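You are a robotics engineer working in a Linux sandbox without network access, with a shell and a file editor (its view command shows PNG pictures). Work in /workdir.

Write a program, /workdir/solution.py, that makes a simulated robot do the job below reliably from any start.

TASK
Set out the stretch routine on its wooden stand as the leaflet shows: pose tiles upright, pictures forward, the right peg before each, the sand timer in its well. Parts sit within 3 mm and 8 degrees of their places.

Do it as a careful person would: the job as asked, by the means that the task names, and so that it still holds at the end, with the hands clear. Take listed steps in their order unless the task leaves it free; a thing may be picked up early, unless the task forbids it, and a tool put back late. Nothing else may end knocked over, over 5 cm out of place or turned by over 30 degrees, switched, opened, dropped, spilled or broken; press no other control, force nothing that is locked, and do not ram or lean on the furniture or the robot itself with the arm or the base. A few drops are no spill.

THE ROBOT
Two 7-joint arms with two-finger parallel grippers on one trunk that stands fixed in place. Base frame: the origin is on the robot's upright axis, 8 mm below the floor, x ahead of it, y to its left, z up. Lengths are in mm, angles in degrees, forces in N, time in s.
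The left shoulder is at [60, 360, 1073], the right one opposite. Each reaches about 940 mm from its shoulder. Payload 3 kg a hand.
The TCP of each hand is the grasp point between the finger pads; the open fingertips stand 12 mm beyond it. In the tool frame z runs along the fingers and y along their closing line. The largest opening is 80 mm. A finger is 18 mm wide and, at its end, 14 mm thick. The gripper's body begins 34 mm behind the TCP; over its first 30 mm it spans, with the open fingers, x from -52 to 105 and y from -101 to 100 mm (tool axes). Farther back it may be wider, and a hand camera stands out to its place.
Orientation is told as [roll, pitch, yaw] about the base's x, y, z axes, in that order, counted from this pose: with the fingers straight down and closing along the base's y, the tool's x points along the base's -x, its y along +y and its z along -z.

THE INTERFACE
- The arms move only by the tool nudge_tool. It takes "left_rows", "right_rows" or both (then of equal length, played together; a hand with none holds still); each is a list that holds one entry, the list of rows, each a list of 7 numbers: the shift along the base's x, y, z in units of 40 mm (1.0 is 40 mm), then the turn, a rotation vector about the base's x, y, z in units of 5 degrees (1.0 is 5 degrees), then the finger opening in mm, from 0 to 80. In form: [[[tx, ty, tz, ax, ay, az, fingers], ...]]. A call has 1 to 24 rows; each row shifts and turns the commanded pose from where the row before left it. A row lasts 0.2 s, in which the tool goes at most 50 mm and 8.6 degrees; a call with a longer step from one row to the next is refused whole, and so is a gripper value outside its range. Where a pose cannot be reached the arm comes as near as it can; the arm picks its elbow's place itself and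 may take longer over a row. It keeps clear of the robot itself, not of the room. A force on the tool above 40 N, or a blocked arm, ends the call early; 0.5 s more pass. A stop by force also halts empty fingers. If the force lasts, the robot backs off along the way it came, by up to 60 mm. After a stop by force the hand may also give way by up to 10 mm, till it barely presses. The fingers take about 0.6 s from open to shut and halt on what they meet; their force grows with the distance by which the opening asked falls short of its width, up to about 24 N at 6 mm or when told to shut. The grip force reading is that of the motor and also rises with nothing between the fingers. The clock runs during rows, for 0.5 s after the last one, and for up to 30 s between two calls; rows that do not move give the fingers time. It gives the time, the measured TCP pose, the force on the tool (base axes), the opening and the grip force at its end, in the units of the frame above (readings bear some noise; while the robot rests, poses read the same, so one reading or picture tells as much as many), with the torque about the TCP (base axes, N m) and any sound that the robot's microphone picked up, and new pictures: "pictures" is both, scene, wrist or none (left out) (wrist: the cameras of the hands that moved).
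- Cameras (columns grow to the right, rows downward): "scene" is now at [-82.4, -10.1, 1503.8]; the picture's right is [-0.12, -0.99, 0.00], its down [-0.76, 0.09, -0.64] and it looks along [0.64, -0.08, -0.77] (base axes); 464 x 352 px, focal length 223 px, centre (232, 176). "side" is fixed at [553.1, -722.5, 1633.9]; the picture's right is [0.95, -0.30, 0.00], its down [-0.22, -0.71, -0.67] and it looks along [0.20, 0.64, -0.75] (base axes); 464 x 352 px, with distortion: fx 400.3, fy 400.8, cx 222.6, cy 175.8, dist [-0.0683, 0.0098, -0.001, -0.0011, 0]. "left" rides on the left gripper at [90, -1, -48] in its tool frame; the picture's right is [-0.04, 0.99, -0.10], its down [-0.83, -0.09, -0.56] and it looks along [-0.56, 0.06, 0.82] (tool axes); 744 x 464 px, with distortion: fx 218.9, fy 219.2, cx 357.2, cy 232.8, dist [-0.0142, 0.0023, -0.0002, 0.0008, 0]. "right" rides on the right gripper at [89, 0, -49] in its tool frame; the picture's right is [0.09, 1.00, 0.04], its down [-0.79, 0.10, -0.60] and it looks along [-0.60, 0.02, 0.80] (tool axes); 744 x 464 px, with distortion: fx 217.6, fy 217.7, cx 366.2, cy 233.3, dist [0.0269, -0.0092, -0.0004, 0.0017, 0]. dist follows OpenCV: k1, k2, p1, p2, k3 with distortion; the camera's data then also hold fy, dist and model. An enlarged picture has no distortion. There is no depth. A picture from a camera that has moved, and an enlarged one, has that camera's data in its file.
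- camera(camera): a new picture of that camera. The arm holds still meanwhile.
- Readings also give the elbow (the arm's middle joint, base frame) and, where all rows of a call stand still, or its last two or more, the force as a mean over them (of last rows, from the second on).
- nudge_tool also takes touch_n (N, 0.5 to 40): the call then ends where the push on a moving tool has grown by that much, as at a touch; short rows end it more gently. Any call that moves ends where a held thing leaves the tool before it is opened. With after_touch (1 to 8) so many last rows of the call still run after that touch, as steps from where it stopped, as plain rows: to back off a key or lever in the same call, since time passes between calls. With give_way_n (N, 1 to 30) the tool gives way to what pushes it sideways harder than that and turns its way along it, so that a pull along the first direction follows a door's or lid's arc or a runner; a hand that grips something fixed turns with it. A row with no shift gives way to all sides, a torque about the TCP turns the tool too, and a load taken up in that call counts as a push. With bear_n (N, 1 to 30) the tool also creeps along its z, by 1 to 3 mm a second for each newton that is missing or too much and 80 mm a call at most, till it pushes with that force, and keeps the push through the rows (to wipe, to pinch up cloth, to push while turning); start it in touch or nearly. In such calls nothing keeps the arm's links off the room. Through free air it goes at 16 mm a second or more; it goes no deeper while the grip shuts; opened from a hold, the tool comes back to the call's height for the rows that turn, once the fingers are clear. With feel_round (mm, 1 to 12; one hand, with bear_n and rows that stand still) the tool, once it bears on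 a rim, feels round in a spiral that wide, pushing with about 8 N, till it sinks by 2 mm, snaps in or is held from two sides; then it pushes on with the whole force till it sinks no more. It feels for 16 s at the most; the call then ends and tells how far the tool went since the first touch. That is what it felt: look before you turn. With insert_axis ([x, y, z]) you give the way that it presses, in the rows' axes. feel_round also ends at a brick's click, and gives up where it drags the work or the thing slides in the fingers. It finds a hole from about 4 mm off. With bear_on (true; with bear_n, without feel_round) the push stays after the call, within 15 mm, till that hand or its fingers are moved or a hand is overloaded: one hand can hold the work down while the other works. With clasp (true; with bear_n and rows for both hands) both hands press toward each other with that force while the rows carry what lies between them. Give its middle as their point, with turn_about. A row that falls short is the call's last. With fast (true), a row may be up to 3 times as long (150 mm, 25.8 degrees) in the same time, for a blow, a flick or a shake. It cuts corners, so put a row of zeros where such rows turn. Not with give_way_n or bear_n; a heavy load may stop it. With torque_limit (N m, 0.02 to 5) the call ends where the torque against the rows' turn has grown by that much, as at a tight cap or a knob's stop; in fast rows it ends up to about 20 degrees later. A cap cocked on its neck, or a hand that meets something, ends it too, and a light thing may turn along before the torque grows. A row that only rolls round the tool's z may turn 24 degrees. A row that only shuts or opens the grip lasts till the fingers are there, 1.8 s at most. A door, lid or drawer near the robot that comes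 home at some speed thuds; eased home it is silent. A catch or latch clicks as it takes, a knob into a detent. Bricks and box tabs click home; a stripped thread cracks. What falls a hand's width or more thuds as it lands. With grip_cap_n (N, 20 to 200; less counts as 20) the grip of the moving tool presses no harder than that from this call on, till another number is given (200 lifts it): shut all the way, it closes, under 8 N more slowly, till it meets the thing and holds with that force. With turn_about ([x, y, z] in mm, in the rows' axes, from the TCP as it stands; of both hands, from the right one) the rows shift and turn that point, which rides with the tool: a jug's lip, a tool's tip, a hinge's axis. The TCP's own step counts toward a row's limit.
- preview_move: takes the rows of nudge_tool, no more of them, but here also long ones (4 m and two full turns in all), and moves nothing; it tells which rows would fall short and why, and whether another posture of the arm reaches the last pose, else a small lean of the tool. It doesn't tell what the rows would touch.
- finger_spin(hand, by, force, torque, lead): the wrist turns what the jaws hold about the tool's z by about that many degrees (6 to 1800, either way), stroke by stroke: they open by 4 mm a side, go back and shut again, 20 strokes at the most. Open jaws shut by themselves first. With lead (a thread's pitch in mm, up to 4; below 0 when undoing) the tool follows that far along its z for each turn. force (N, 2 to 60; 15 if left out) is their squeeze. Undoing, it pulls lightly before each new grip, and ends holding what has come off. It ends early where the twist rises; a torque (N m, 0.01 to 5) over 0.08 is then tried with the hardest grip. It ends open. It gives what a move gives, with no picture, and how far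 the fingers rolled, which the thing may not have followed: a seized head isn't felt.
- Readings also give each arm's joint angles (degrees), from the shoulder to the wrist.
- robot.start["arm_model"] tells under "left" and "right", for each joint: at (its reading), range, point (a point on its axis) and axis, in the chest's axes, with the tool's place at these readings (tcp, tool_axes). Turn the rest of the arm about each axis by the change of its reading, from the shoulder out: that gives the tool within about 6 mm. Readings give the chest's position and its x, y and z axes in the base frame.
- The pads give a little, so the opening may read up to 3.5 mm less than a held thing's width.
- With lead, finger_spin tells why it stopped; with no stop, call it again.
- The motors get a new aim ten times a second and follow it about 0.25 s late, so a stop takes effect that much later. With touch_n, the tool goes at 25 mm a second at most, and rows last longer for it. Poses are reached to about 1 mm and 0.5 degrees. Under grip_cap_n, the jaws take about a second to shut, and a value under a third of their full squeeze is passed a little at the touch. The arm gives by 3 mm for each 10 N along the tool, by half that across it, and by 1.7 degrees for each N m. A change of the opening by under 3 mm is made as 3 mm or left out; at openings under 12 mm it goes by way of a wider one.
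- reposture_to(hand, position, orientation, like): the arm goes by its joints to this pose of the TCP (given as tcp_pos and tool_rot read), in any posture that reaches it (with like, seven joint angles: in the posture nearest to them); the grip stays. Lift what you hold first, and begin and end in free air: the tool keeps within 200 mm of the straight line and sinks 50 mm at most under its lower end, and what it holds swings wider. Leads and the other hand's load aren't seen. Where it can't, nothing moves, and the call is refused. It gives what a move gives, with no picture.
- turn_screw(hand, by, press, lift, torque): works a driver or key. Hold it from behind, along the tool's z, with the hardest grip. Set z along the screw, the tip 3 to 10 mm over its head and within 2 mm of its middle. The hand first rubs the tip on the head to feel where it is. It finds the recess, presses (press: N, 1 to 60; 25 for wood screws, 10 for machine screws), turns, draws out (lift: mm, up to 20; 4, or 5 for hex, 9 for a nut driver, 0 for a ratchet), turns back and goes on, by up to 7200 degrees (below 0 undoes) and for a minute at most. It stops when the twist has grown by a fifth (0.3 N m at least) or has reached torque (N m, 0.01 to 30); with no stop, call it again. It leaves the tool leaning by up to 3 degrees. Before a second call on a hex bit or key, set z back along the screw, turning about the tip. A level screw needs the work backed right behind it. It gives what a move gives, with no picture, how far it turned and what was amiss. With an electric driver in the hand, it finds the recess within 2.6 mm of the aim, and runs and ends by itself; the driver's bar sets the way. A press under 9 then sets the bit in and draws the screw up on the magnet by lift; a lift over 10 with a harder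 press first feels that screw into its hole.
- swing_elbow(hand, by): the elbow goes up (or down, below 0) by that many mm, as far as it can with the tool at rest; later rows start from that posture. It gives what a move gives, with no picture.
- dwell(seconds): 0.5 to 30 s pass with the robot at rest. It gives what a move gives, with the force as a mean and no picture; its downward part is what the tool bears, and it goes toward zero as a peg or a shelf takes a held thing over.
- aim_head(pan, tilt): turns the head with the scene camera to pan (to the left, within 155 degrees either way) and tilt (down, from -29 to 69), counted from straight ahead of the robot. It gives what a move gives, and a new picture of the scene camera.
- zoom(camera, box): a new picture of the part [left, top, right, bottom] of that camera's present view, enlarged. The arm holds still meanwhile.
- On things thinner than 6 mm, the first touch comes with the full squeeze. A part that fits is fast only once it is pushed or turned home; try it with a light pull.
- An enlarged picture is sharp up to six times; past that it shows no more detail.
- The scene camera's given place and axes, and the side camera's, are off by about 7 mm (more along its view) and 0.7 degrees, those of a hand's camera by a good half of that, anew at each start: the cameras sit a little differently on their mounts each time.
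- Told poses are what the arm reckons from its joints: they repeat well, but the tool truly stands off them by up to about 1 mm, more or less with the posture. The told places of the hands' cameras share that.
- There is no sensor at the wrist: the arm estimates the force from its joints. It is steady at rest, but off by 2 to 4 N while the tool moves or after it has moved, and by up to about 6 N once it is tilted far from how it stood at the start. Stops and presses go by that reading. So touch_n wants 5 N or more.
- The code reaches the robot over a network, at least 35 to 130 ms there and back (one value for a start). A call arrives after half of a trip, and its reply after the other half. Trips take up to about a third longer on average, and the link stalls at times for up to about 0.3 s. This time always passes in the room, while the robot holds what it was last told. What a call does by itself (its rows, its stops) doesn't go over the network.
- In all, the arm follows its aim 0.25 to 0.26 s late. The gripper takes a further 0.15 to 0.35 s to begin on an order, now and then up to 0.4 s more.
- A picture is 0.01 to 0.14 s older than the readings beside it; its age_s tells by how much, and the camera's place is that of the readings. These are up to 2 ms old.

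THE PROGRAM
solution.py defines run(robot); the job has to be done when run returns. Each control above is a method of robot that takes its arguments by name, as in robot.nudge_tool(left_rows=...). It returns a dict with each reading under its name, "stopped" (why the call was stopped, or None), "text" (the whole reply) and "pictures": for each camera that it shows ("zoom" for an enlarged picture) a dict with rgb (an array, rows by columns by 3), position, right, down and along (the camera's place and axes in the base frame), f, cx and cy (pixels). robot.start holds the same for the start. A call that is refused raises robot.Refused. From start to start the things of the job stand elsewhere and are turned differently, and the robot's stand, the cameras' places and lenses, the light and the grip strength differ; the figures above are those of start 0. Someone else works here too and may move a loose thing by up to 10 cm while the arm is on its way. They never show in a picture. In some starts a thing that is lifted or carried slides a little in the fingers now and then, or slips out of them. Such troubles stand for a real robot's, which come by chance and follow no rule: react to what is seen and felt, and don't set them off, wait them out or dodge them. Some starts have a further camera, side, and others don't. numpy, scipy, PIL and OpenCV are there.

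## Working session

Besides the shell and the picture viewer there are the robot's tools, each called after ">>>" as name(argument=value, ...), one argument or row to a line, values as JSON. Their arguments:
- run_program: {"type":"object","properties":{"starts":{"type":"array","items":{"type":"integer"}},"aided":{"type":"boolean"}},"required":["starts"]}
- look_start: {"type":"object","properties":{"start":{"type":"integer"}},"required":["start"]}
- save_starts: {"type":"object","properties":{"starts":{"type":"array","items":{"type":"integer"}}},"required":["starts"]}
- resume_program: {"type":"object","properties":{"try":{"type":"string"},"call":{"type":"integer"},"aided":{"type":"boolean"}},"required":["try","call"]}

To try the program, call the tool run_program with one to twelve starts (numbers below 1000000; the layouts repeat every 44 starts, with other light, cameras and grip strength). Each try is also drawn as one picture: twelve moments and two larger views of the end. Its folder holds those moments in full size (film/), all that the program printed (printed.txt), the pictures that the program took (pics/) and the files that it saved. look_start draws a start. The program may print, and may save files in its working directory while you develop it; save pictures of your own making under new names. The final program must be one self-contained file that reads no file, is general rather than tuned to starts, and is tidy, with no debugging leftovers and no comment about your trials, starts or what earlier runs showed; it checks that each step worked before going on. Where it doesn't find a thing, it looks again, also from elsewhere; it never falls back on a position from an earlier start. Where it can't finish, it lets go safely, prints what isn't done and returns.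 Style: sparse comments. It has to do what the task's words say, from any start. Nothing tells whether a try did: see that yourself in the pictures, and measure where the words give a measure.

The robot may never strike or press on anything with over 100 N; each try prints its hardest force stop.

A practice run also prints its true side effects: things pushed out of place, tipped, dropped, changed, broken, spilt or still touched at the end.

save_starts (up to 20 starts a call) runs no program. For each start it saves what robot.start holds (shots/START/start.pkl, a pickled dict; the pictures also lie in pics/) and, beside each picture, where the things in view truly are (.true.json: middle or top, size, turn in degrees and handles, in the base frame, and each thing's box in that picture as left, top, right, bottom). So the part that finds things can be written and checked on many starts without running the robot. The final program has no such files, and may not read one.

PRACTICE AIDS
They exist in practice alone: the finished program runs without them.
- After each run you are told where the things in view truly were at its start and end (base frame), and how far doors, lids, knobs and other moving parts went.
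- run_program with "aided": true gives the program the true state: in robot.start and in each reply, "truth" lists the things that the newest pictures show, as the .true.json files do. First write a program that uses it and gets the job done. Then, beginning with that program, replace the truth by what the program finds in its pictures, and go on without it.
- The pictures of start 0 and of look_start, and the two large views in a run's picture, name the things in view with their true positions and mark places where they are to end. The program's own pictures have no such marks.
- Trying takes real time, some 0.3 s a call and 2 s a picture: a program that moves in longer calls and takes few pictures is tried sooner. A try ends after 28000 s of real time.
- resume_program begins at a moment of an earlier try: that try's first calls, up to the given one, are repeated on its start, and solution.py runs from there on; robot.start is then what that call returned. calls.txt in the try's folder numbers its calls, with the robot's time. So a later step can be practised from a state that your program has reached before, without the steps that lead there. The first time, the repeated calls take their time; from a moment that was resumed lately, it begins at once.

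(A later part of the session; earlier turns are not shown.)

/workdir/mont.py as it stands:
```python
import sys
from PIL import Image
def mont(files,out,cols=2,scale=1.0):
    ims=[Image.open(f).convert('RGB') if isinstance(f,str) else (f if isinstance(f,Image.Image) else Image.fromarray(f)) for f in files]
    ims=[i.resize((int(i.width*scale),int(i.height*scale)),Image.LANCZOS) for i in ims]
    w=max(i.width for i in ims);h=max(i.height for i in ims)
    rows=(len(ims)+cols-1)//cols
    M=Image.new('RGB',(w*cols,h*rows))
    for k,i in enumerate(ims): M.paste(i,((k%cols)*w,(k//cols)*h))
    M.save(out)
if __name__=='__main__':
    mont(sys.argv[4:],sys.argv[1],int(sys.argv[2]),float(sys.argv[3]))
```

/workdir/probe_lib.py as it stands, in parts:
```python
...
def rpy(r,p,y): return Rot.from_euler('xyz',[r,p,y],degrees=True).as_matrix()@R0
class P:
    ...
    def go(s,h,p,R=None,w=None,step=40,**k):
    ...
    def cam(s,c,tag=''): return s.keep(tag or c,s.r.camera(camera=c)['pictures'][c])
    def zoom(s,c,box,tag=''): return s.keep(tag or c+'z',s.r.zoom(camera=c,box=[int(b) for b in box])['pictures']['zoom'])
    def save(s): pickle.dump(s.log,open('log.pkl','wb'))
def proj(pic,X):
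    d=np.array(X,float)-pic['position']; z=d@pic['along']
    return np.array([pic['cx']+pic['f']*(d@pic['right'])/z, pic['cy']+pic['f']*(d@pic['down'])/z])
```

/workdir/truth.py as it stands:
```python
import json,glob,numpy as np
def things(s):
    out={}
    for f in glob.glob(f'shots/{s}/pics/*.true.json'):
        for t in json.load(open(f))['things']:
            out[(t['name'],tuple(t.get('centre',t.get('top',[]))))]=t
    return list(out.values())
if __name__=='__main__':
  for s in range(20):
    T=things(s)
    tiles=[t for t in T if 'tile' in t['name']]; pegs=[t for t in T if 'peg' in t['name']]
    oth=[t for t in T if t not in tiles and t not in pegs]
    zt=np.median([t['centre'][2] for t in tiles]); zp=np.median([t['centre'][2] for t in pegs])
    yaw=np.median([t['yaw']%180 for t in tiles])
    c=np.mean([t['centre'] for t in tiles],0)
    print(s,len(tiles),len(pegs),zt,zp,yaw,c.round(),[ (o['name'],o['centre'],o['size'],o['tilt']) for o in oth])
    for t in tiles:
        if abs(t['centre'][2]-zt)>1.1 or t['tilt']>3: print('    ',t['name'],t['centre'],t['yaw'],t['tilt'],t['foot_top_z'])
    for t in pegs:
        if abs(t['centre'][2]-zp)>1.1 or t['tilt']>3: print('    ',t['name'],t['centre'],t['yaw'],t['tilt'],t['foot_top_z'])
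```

View /workdir/tmp/a.png

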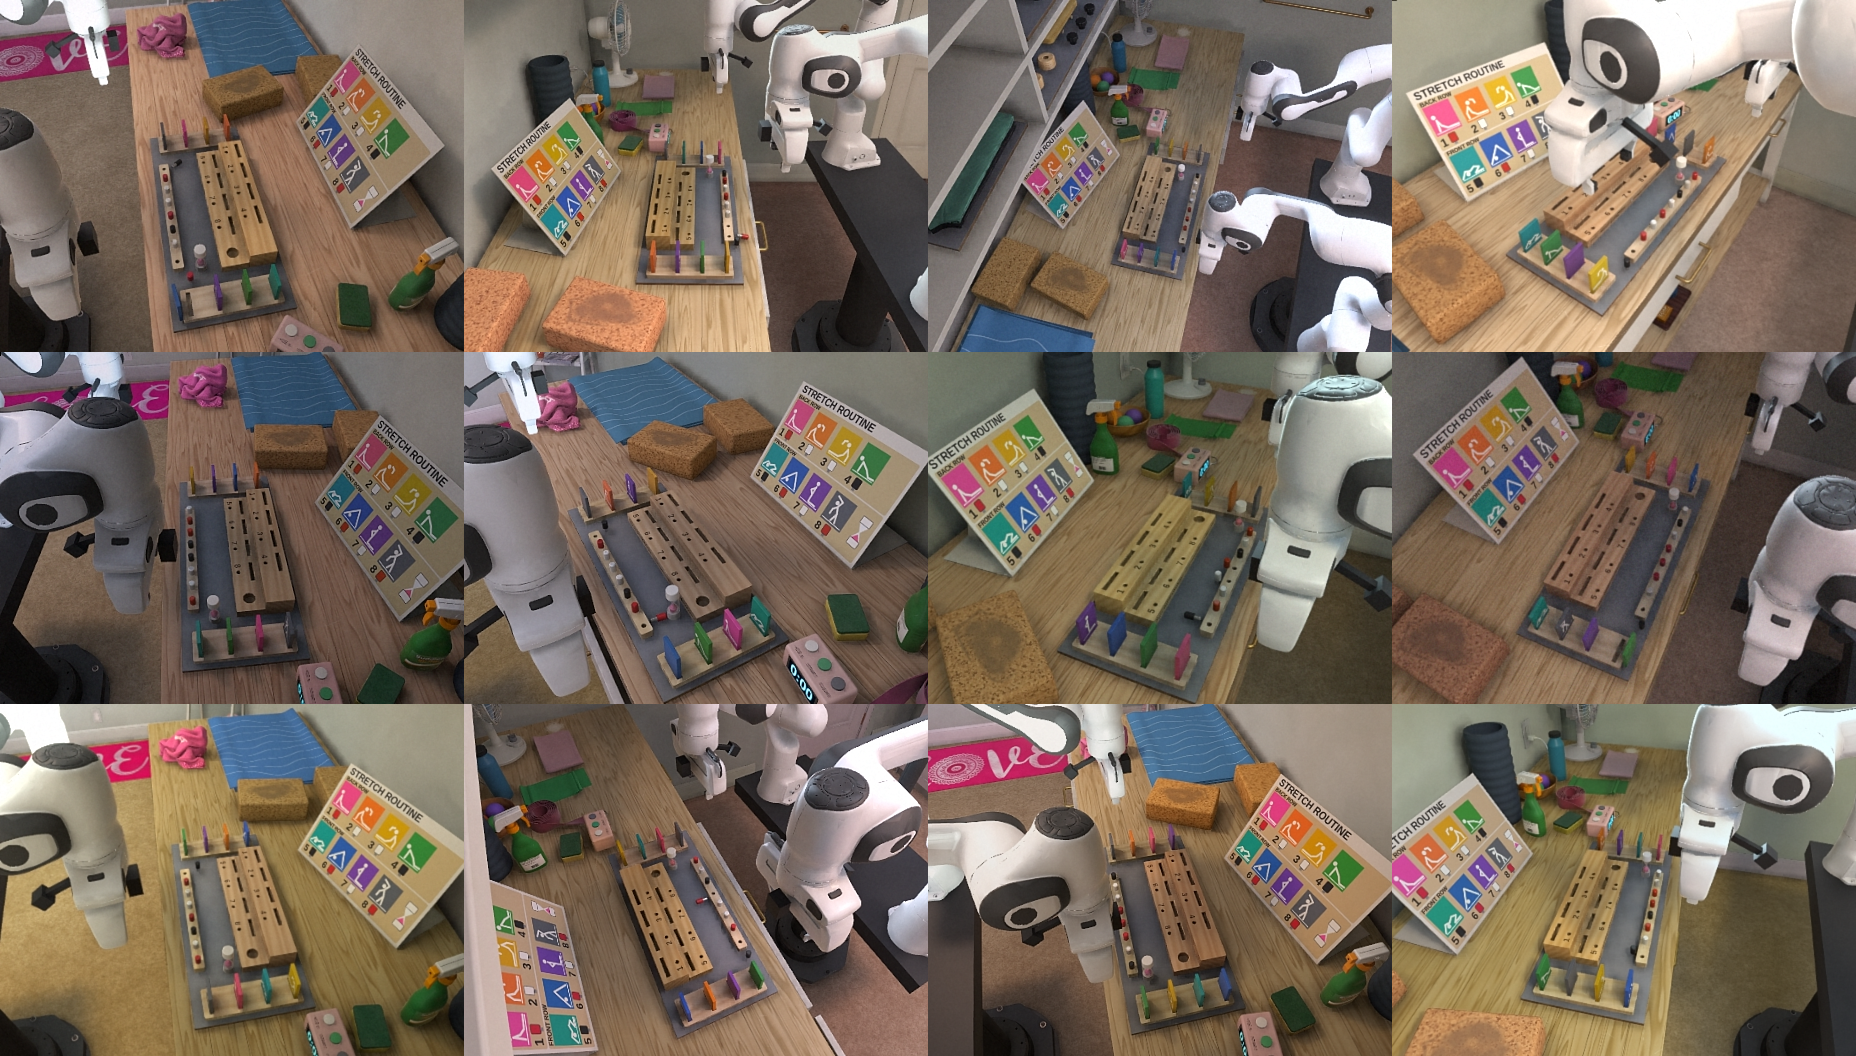

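View /workdir/tmp/b.png

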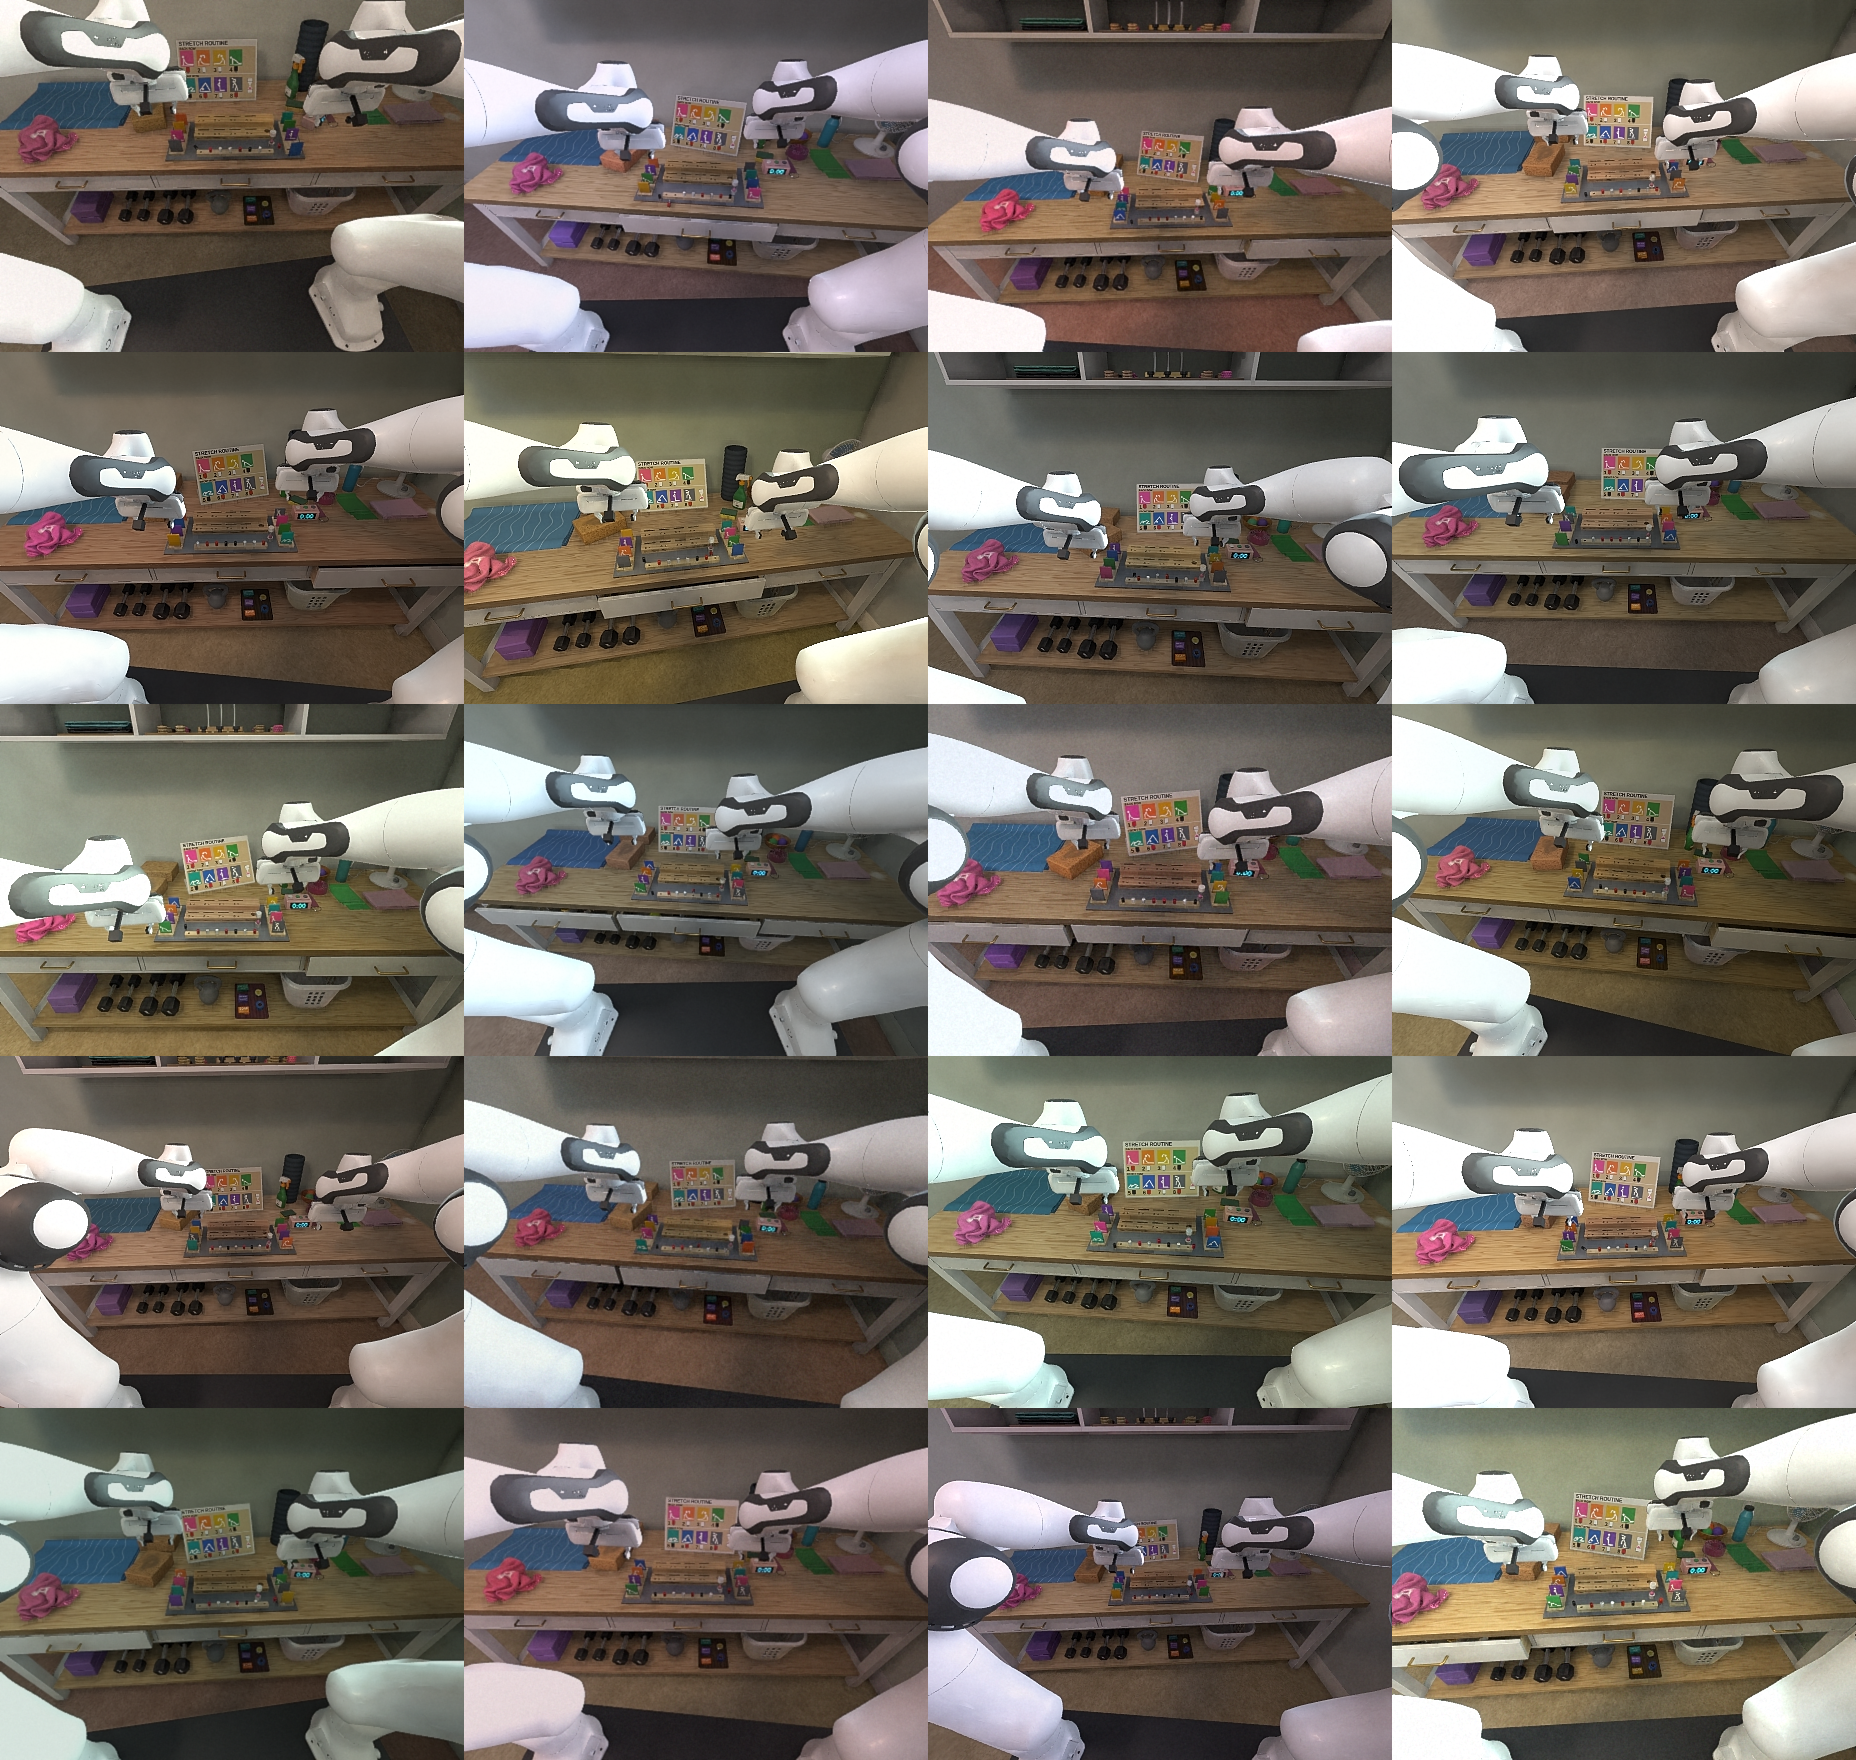

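```bash
cd /workdir/runs/004_start0/pics; python3 ../../../mont.py ../../../tmp/c.png 2 1.1 007_left.png 011_zoom.png 043_left.png 049_right.png 052_right.png 055_left.png
```

```text
(no output)
```

View /workdir/tmp/c.png

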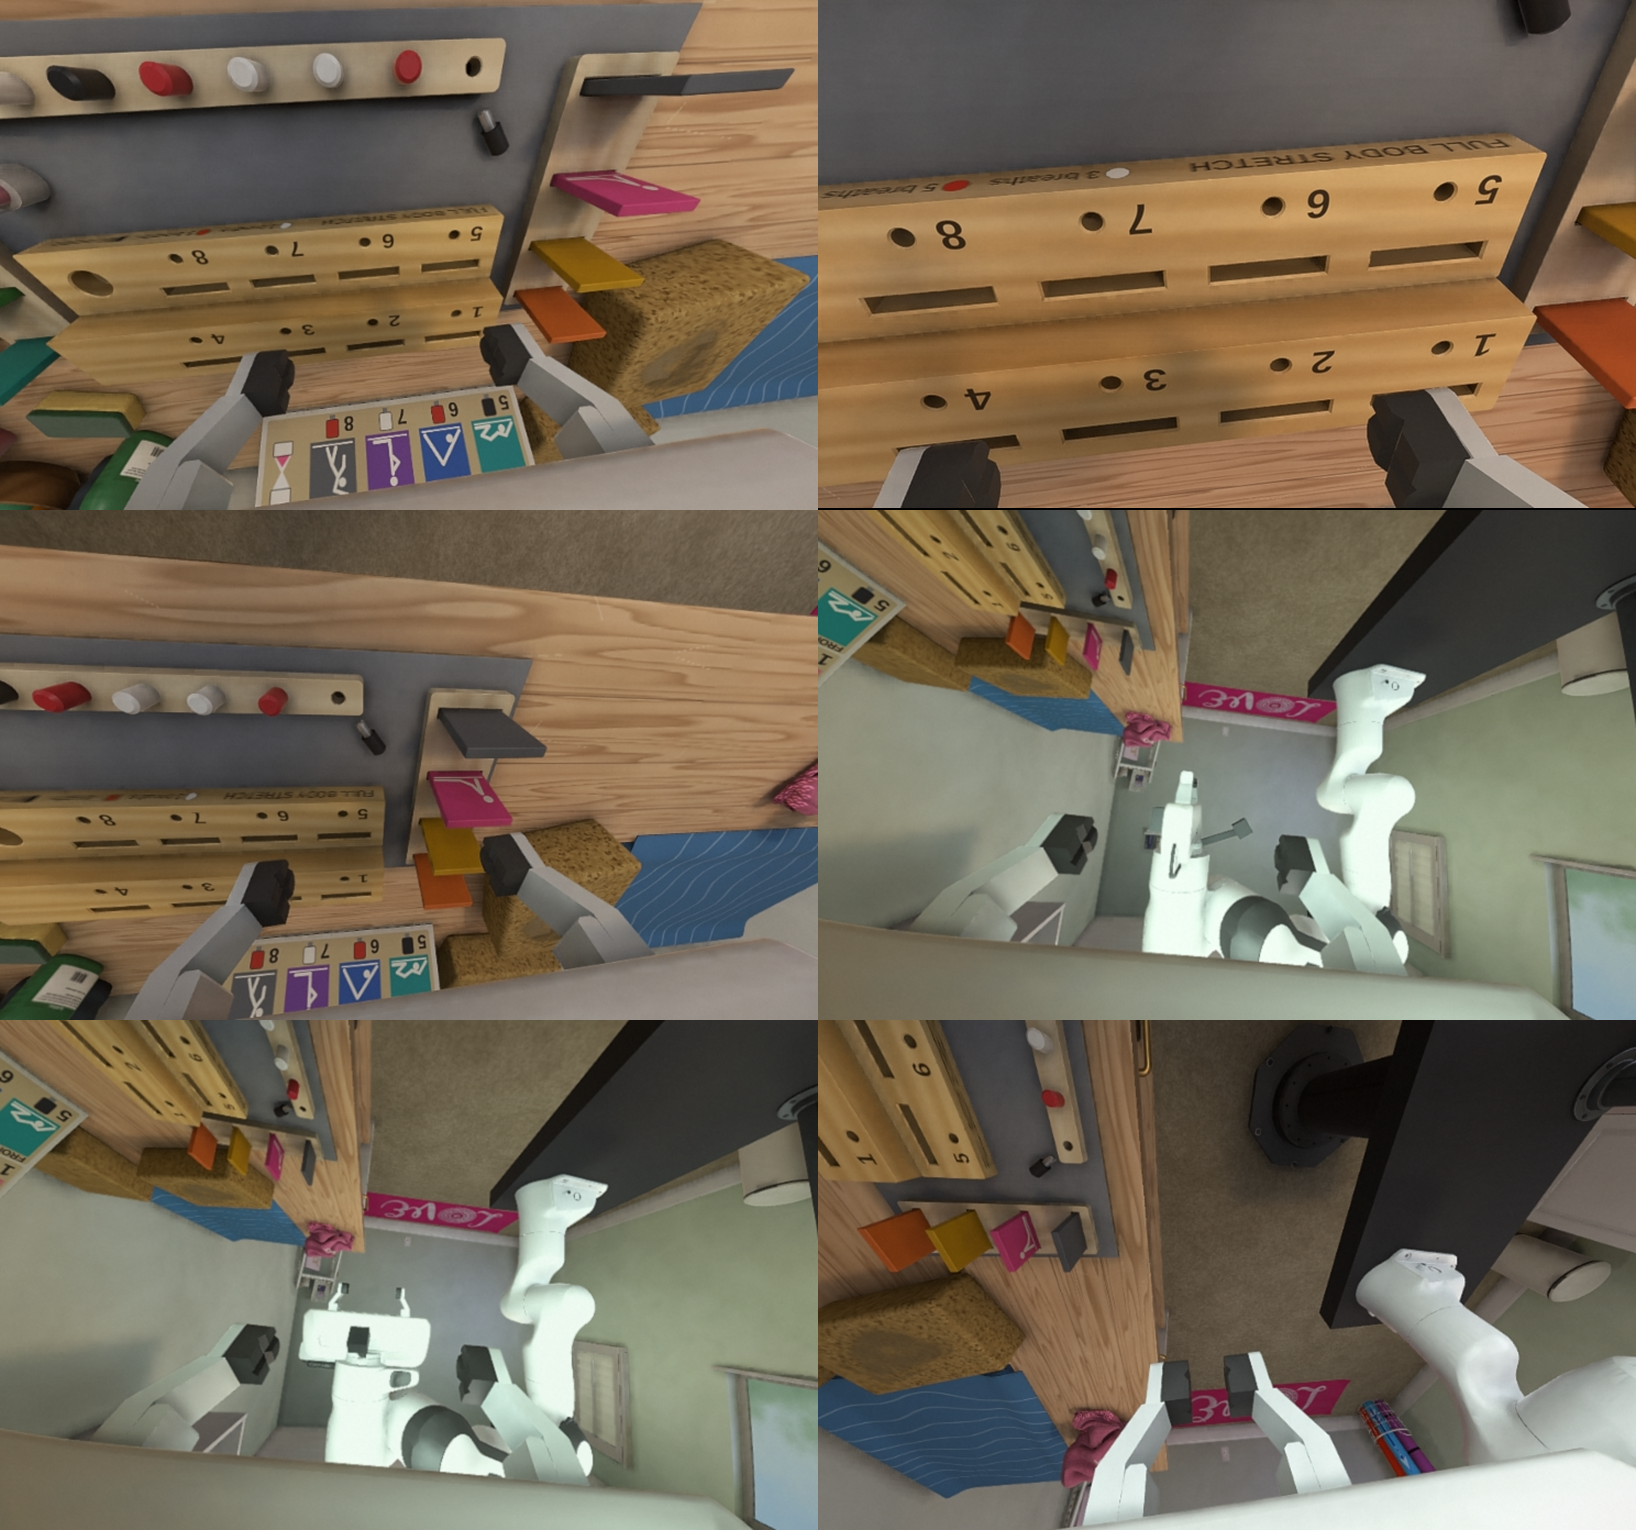

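```bash
cd /workdir; cat >> truth.py <<'EOF'

def kit_from_truth(T):
    from scipy.optimize import least_squares
    tiles=np.array([t['centre'] for t in T if 'tile' in t['name']]); pegs=np.array([t['centre'] for t in T if 'peg' in t['name']])
    zt=np.median(tiles[:,2]); zp=np.median(pegs[:,2])
    yaw=np.radians(np.median([t['yaw']%180 for t in T if 'tile' in t['name']])-90)
    c=tiles.mean(0)[:2]
    tiles=tiles[abs(tiles[:,2]-zt)<1.1]; pegs=pegs[abs(pegs[:,2]-zp)<1.1]
    S=np.array([[x,y] for x in(-93,-31,31,93) for y in(-252,252)]); H=np.array([[-109,y] for y in np.arange(-147,148,42)])
    def loc(q,X):
        cs,sn=np.cos(q[2]),np.sin(q[2]); return (X[:,:2]-q[:2])@np.array([[cs,-sn],[sn,cs]])
    def res(q):
        a=loc(q,tiles); d=a[:,None]-S[None]; return d[np.arange(len(a)),(d**2).sum(2).argmin(1)].ravel()
    q=least_squares(res,[*c,yaw],loss='soft_l1').x
    return q,zt-39,loc(q,tiles),loc(q,pegs),loc
EOF
python3 -c "
from truth import *
np.set_printoptions(precision=1,suppress=True,linewidth=150)
A=[];B=[]
for s in range(20):
    T=things(s)
    q,z,a,b,loc=kit_from_truth(T); A+=list(a);B+=list(b)
    odd=[(t['name'][-4:],*loc(q,np.array([t['centre']]))[0].round().tolist(),t['tilt'],round(t['yaw']-np.degrees(q[2]))) for t in T if abs(t['centre'][2]-z-(39 if 'tile' in t['name'] else 21))>1.1]
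    print(s,q[:2],np.degrees(q[2]).round(1),z,odd)
A=np.array(A);B=np.array(B)
print(np.abs(A[:,1]).mean(),np.abs(A[:,1]).std(), np.abs(A[abs(A[:,0])>60,0]).mean(),B[:,0].mean(),B[:,0].std(), ((B[:,1])%42).mean(),((B[:,1])%42).std())
"
cat probe_lib.py > solution.py; cat >> solution.py <<'EOF'
def run(robot):
    p=P(robot)
    c,s=np.cos(np.radians(-4)),np.sin(np.radians(-4))
    def K(x,y,z): return np.array([648+c*x-s*y,14+s*x+c*y,814+z])
    def zat(h,X,half,tag=''):
        pic=p.last; u=proj(pic,X); u=np.clip(u,[half,half*.624],[744-half,464-half*.624]); p.zoom(h,[u[0]-half,u[1]-half*.624,u[0]+half,u[1]+half*.624],tag)
    p.go('right',[450,-500,1100])
    for h,sg in(('left',1),('right',-1)):
        for pos,o in [((80,20,170),(0,0,0)),((110,20+60*sg,130),(0,10,0)),((30,20,170),(0,0,-60*sg)),((30,20,170),(0,0,-120*sg)),((0,20,170),(0,0,-179*sg)),((50,20,130),(0,30,-179*sg)),((50,20,120),(0,50,-179*sg)),((-20,120*sg,150),(0,35,-179*sg)),((0,240*sg,170),(0,35,-179*sg)),((0,240*sg,170),(0,0,-90*sg))]:
            p.go(h,K(*pos),rpy(*o))
            p.last=p.cam(h)
            if abs(pos[1])<100: zat(h,K(40,25,35),170)
        p.go(h,K(-40,100*sg,170),rpy(0,0,0))
        if h=='left':
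            p.go(h,K(-20,-18,60),rpy(0,0,0)); p.last=p.cam(h); zat(h,[579,0,821],62,'peg'); zat(h,K(20,-18,26),62,'hole')
            p.go(h,K(-20,-18,170)); p.go(h,K(-100,150,170)); p.go(h,K(-140,150,45),rpy(0,-20,0)); p.last=p.cam(h); zat(h,[556,210,831],62,'peg'); p.go(h,K(-140,150,170))
        else:
            p.go(h,K(-110,-150,170)); p.go(h,K(-110,-150,70),rpy(0,-30,0)); p.last=p.cam(h); zat(h,K(-65,-150,40),110,'timer'); p.go(h,K(-110,-150,170))
        p.go(h,[450,450*sg,1100],rpy(0,0,0))
    p.go('left',[450,200,1100],rpy(0,0,0),w=30)
    p.go('right',[450,-250,1150],rpy(0,0,90))
    p.go('right',[450,-200,1180],rpy(0,-60,90))
    p.last=p.cam('right'); zat('right',[430,200,1180],110,'hand')
    zat('right',[420,200,1140],62,'hand')
    p.go('left',[450,200,1100],rpy(0,0,-90))
    p.last=p.cam('right'); zat('right',[450,200,1180],110,'hand')
    zat('right',[450,200,1140],62,'hand')
    p.save()
EOF
```

```text
0 [ 718.4 -121.5] -6.1 817.0 [('tile', -118.0, -254.0, 0, 97), (' peg', -68.0, 171.0, 90, 125), (' peg', -82.0, -193.0, 0, 178)]
1 [669.1 -25.5] -5.6 801.0 [(' peg', -145.0, 129.0, 105, -75), (' peg', -126.0, 174.0, 0, -77)]
2 [737.5  -8.3] 4.2 806.0 [(' peg', -119.0, 193.0, 0, 130)]
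3 [732. -49.] -0.2 802.0 [(' peg', -115.0, 183.0, 0, -149)]
4 [755.5 107.2] 5.7 804.0 []
5 [753.5 -87.5] -0.1 801.0 [(' peg', -72.0, 171.0, 0, 169), (' peg', -69.0, -136.0, 90, 83)]
6 [787.   49.6] 1.6 811.0 [(' peg', -81.0, 21.0, 0, 176), (' peg', -67.0, 131.0, 90, 91)]
7 [759.5  64.7] 0.8 817.0 [('tile', -117.0, 250.0, 0, 90), (' peg', -118.0, 184.0, 0, 63)]
8 [820.7 -55.5] -5.9 803.0 [(' peg', -66.0, 168.0, 0, 8)]
9 [648.1  14. ] -4.3 814.0 [(' peg', -107.0, 189.0, 0, 167), (' peg', -68.0, -19.0, 90, 88)]
10 [680. -28.] -3.9 805.0 []
11 [726.9 139.3] 6.2 804.0 [(' peg', -82.0, 136.0, 0, 99)]
12 [806.5 -27. ] 1.7 812.0 []
13 [799.5  78.1] 1.2 812.0 [('tile', -116.0, 258.0, 0, -92), (' peg', -102.0, 187.0, 0, 45), (' peg', -67.0, -16.0, 90, 90)]
14 [675.5  38.5] -3.5 804.0 [(' peg', -120.0, 170.0, 0, -40), (' peg', -80.0, -20.0, 0, 94)]
15 [740.1  58.2] 5.7 814.0 [(' peg', -77.0, 180.0, 90, 138), (' peg', -84.0, -134.0, 0, 27), (' peg', -83.0, -21.0, 0, -118)]
16 [ 666.2 -111.2] -4.1 815.0 [(' peg', -77.0, 183.0, 0, 149), (' peg', -84.0, -198.0, 0, -87)]
17 [720.1 101. ] 4.5 806.0 [(' peg', -68.0, -192.0, 0, 63)]
18 [823.4  69.7] 6.2 806.0 [(' peg', -77.0, -181.0, 90, -135)]
19 [659.5 -16.5] 0.8 818.0 [(' peg', -86.0, 178.0, 0, 80), (' peg', -95.0, -180.0, 0, -25)]
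251.98985005901062 0.2758772791562225 93.04042751888109 -104.91799883715022 1.5536626392318398 21.13393703808885 1.7188855573879347
```

>>> run_program(
  starts=[9],
  aided=true,
)

```text
start 9: the program ran to its end; ended at 81 s after 84 calls; force stops 0; side effects: none; picture: runs/005_start9/film.png
truly, at the start (base frame, mm): cobra pose tile middle [598.0, -235.0, 853.0], turned -94.0 degrees; left twist pose tile middle [698.0, 263.0, 853.0], turned -94.0 degrees; right twist pose tile middle [722.0, -244.0, 853.0], turned -94.0 degrees; half plank pose tile middle [574.0, 272.0, 853.0], turned -94.0 degrees; child pose tile middle [660.0, -240.0, 853.0], turned -94.0 degrees; down dog pose tile middle [760.0, 258.0, 853.0], turned -94.0 degrees; tall kneeling pose tile middle [636.0, 268.0, 853.0], turned -94.0 degrees; side bend pose tile middle [537.0, -230.0, 853.0], turned -94.0 degrees; breath peg middle [551.0, 126.0, 835.0], turned -94.0 degrees; breath peg middle [545.0, 43.0, 835.0], turned -94.0 degrees; breath peg middle [536.0, -83.0, 835.0], turned -94.0 degrees; breath peg middle [556.0, 210.0, 831.0], turned 163.0 degrees; breath peg middle [539.0, -41.0, 835.0], turned -94.0 degrees; breath peg middle [532.0, -125.0, 835.0], turned -94.0 degrees; breath peg middle [548.0, 85.0, 835.0], turned -94.0 degrees; breath peg middle [579.0, 0.0, 821.0], turned 84.0 degrees
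truly, at the end (base frame, mm): cobra pose tile middle [598.0, -235.0, 853.0], turned -94.0 degrees; left twist pose tile middle [698.0, 263.0, 853.0], turned -94.0 degrees; right twist pose tile middle [722.0, -244.0, 853.0], turned -94.0 degrees; half plank pose tile middle [574.0, 272.0, 853.0], turned -94.0 degrees; child pose tile middle [660.0, -240.0, 853.0], turned -94.0 degrees; down dog pose tile middle [760.0, 258.0, 853.0], turned -94.0 degrees; tall kneeling pose tile middle [636.0, 268.0, 853.0], turned -94.0 degrees; side bend pose tile middle [537.0, -230.0, 853.0], turned -94.0 degrees; breath peg middle [551.0, 126.0, 835.0], turned -94.0 degrees; breath peg middle [545.0, 43.0, 835.0], turned -94.0 degrees; breath peg middle [536.0, -83.0, 835.0], turned -94.0 degrees; breath peg middle [556.0, 210.0, 831.0], turned 163.0 degrees; breath peg middle [539.0, -41.0, 835.0], turned -94.0 degrees; breath peg middle [532.0, -125.0, 835.0], turned -94.0 degrees; breath peg middle [548.0, 85.0, 835.0], turned -94.0 degrees; breath peg middle [579.0, 0.0, 821.0], turned 84.0 degrees
40.8
right [679.3  31.9 984. ] -> [679.3, 32.2, 981.2] [-0.4, 0.2, 59.9] [24.0, 38.9, 11.7, 75.7, -8.5, 66.2, -23.2] [0.0, 0.2, 1.0] 79.9 None 43.9
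right [679.3  31.9 984. ] -> [679.9, 31.9, 984.2] [-0.1, 0.1, 120.2] [16.9, 40.2, 21.7, 75.2, -15.1, 67.4, -80.4] [0.4, -0.2, 1.2] 79.9 None 46.5
right [649.4  34.  984. ] -> [649.6, 34.6, 984.2] [0.1, 0.2, 179.1] [9.3, 37.4, 32.4, 83.4, -21.2, 65.3, -133.9] [0.6, 1.0, 0.8] 79.9 None 48.9
right [699.3  30.5 944. ] -> [699.1, 30.1, 943.9] [-0.2, 29.6, 178.7] [17.5, 35.4, 17.7, 95.2, -49.0, 33.6, -111.2] [0.5, 0.3, 1.1] 79.9 None 50.4
right [699.3  30.5 934. ] -> [699.4, 30.9, 933.7] [0.5, 50.2, 179.6] [32.0, 34.5, 0.0, 98.2, -85.5, 24.9, -72.7] [-0.3, -0.3, 1.4] 79.9 None 51.8
right [ 619.7 -104.3  964. ] -> [619.9, -104.4, 964.4] [-0.2, 35.1, 178.6] [18.0, 12.4, 4.1, 127.3, -62.3, 15.5, -99.6] [0.9, -0.4, 0.6] 79.9 None 53.5
right [ 631.3 -225.4  984. ] -> [630.6, -224.8, 983.4] [0.0, 34.9, 178.9] [7.1, 6.3, 1.3, 135.2, -53.7, 6.7, -118.8] [-0.5, -0.2, 1.6] 79.9 None 55.8
right [ 631.3 -225.4  984. ] -> [631.9, -226.8, 985.1] [0.0, -0.2, 90.4] [7.6, 12.1, 5.7, 116.2, -1.3, 51.8, -76.5] [0.4, -0.2, 0.9] 79.9 None 59.6
right [601.1 -83.  984. ] -> [600.4, -82.8, 984.1] [-0.2, 0.0, -0.5] [24.8, 15.3, 2.6, 111.6, -1.1, 53.2, 28.4] [1.2, 0.2, 1.0] 79.9 None 62.7
right [ 527.8 -128.   984. ] -> [527.3, -128.2, 983.7] [-0.1, -0.1, -0.2] [23.8, 1.9, 2.6, 130.2, -0.3, 47.9, 26.9] [2.0, 0.6, 1.9] 79.9 None 63.8
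right [ 527.8 -128.   884. ] -> [528.5, -128.0, 885.0] [-0.1, -30.1, -0.2] [45.0, 12.7, -24.3, 139.2, -78.0, 6.1, 99.1] [-0.7, 0.0, 1.1] 79.9 None 65.4
right [ 527.8 -128.   984. ] -> [527.5, -127.3, 983.8] [0.0, -29.7, 0.0] [42.9, -3.8, -18.6, 144.5, -48.8, 17.2, 68.4] [-0.6, 0.3, 1.1] 79.9 None 66.8
right [ 450 -450 1100] -> [450.0, -450.7, 1099.3] [0.4, -0.1, 0.3] [35.7, -37.8, -42.4, 140.7, -25.4, 70.9, 8.5] [0.2, 0.3, 0.2] 79.9 None 69.1
left [ 450  200 1100] -> [449.9, 200.5, 1100.1] [-0.3, 0.0, -0.3] [25.7, -23.4, -3.3, 138.6, -1.2, 64.7, 22.9] [1.3, -0.9, 0.4] 29.8 None 71.9
right [ 450 -250 1150] -> [450.5, -250.0, 1150.3] [0.0, 0.2, 89.8] [67.9, -39.0, -41.4, 133.4, -25.3, 79.1, -51.3] [0.2, 0.1, 1.0] 79.9 None 74.8
right [ 450 -200 1180] -> [448.9, -200.6, 1179.0] [-0.1, -60.4, 90.1] [77.6, -69.6, -61.1, 147.9, -4.4, 46.4, -63.0] [1.5, 0.0, 1.8] 79.9 None 77.0
left [ 450  200 1100] -> [449.5, 199.4, 1100.2] [0.2, 0.2, -89.7] [38.9, -24.2, -14.9, 138.5, -7.0, 65.1, -61.4] [1.1, -1.5, 1.0] 29.8 None 81.0
```

```bash
cd /workdir; python3 -c "
import pickle
from mont import *
L=pickle.load(open('runs/005_start9/log.pkl','rb'))
print([(i,l['tag']) for i,l in enumerate(L)])
mont([l['pic']['rgb'][::-1,::-1] for l in L if l['tag'] in('peg','hole','timer','hand')],'tmp/c.png',2,1.05)
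names=set()
for l in L:
    for t in l['s'].get('truth',[]): names.add(t['name'])
print(names)
"; head -12 runs/005_start9/printed.txt | cut -c1-150
```

```text
[(0, 'left'), (1, 'leftz'), (2, 'left'), (3, 'leftz'), (4, 'left'), (5, 'leftz'), (6, 'left'), (7, 'leftz'), (8, 'left'), (9, 'leftz'), (10, 'left'), (11, 'leftz'), (12, 'left'), (13, 'leftz'), (14, 'left'), (15, 'left'), (16, 'left'), (17, 'left'), (18, 'peg'), (19, 'hole'), (20, 'left'), (21, 'peg'), (22, 'right'), (23, 'rightz'), (24, 'right'), (25, 'rightz'), (26, 'right'), (27, 'rightz'), (28, 'right'), (29, 'rightz'), (30, 'right'), (31, 'rightz'), (32, 'right'), (33, 'rightz'), (34, 'right'), (35, 'rightz'), (36, 'right'), (37, 'right'), (38, 'right'), (39, 'right'), (40, 'timer'), (41, 'right'), (42, 'hand'), (43, 'hand'), (44, 'right'), (45, 'hand'), (46, 'hand')]
{'tall kneeling pose tile', 'cobra pose tile', 'left twist pose tile', 'breath peg', 'side bend pose tile', 'down dog pose tile', 'half plank pose tile', 'right twist pose tile', 'child pose tile'}
right [ 450 -500 1100] -> [450.7, -500.8, 1100.3] [0.2, 0.0, -0.1] [1.4, -25.9, -19.2, 139.3, -8.9, 65.7, -12.2] [0.8, 0.2, 2.0] 79.9 None 2.4
left [729.2  28.4 984. ] -> [728.4, 28.5, 985.1] [0.1, 0.1, 0.0] [19.0, 42.0, 10.9, 69.8, -7.8, 69.1, 30.0] [-0.4, -1.5, 2.5] 79.9 None 4.8
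left [763.3  86.1 944. ] -> [763.8, 85.2, 943.7] [-0.1, 9.8, 0.2] [15.3, 56.8, 10.5, 48.2, -5.0, 84.5, 22.9] [-0.5, -0.9, 0.8] 79.9 None 5.9
left [679.3  31.9 984. ] -> [678.9, 31.9, 982.8] [0.1, 0.1, -60.2] [10.9, 33.2, 21.5, 86.7, -13.1, 62.6, -24.9] [1.2, -1.4, 0.3] 79.9 None 8.3
left [679.3  31.9 984. ] -> [679.9, 32.4, 984.9] [0.1, 0.0, -120.2] [3.8, 35.3, 30.9, 86.0, -19.3, 63.9, -81.7] [-0.5, 0.0, 1.8] 79.9 None 10.7
left [649.4  34.  984. ] -> [648.6, 33.3, 984.4] [0.0, 0.0, -178.9] [-5.3, 33.2, 41.7, 94.0, -24.3, 62.2, -135.6] [0.5, -2.6, 0.7] 79.9 None 13.0
left [699.3  30.5 944. ] -> [699.6, 30.4, 943.7] [0.0, 30.0, -178.5] [5.1, 32.1, 25.4, 102.8, -56.3, 31.0, -109.3] [0.9, -1.8, 3.7] 79.9 None 14.6
left [699.3  30.5 934. ] -> [700.3, 31.6, 933.9] [0.0, 50.3, -179.3] [16.0, 30.6, 12.3, 104.9, -98.2, 25.2, -67.7] [0.8, -3.3, 1.7] 79.9 None 16.0
left [636.4 135.1 964. ] -> [635.0, 134.5, 964.0] [0.0, 35.0, -179.3] [2.4, 13.4, 16.2, 126.7, -65.4, 15.2, -101.8] [2.8, -2.4, 2.3] 79.9 None 17.6
left [664.7 253.4 984. ] -> [665.3, 252.9, 984.3] [-0.2, 35.0, -179.1] [-10.2, 10.8, 15.6, 130.1, -52.5, 7.6, -124.5] [1.2, -3.2, 0.5] 79.9 None 19.1
left [664.7 253.4 984. ] -> [665.5, 252.9, 984.3] [-0.4, -0.3, -89.5] [-6.9, 17.4, 18.1, 109.5, -6.1, 54.3, -75.5] [-0.3, 0.2, 1.4] 79.9 None 22.1
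left [615.1 116.5 984. ] -> [615.1, 116.7, 984.2] [0.4, -0.2, -0.2] [12.3, 15.4, 12.2, 111.9, -4.6, 53.1, 26.6] [0.1, 0.8, 0.1] 79.9 None 25.2
```

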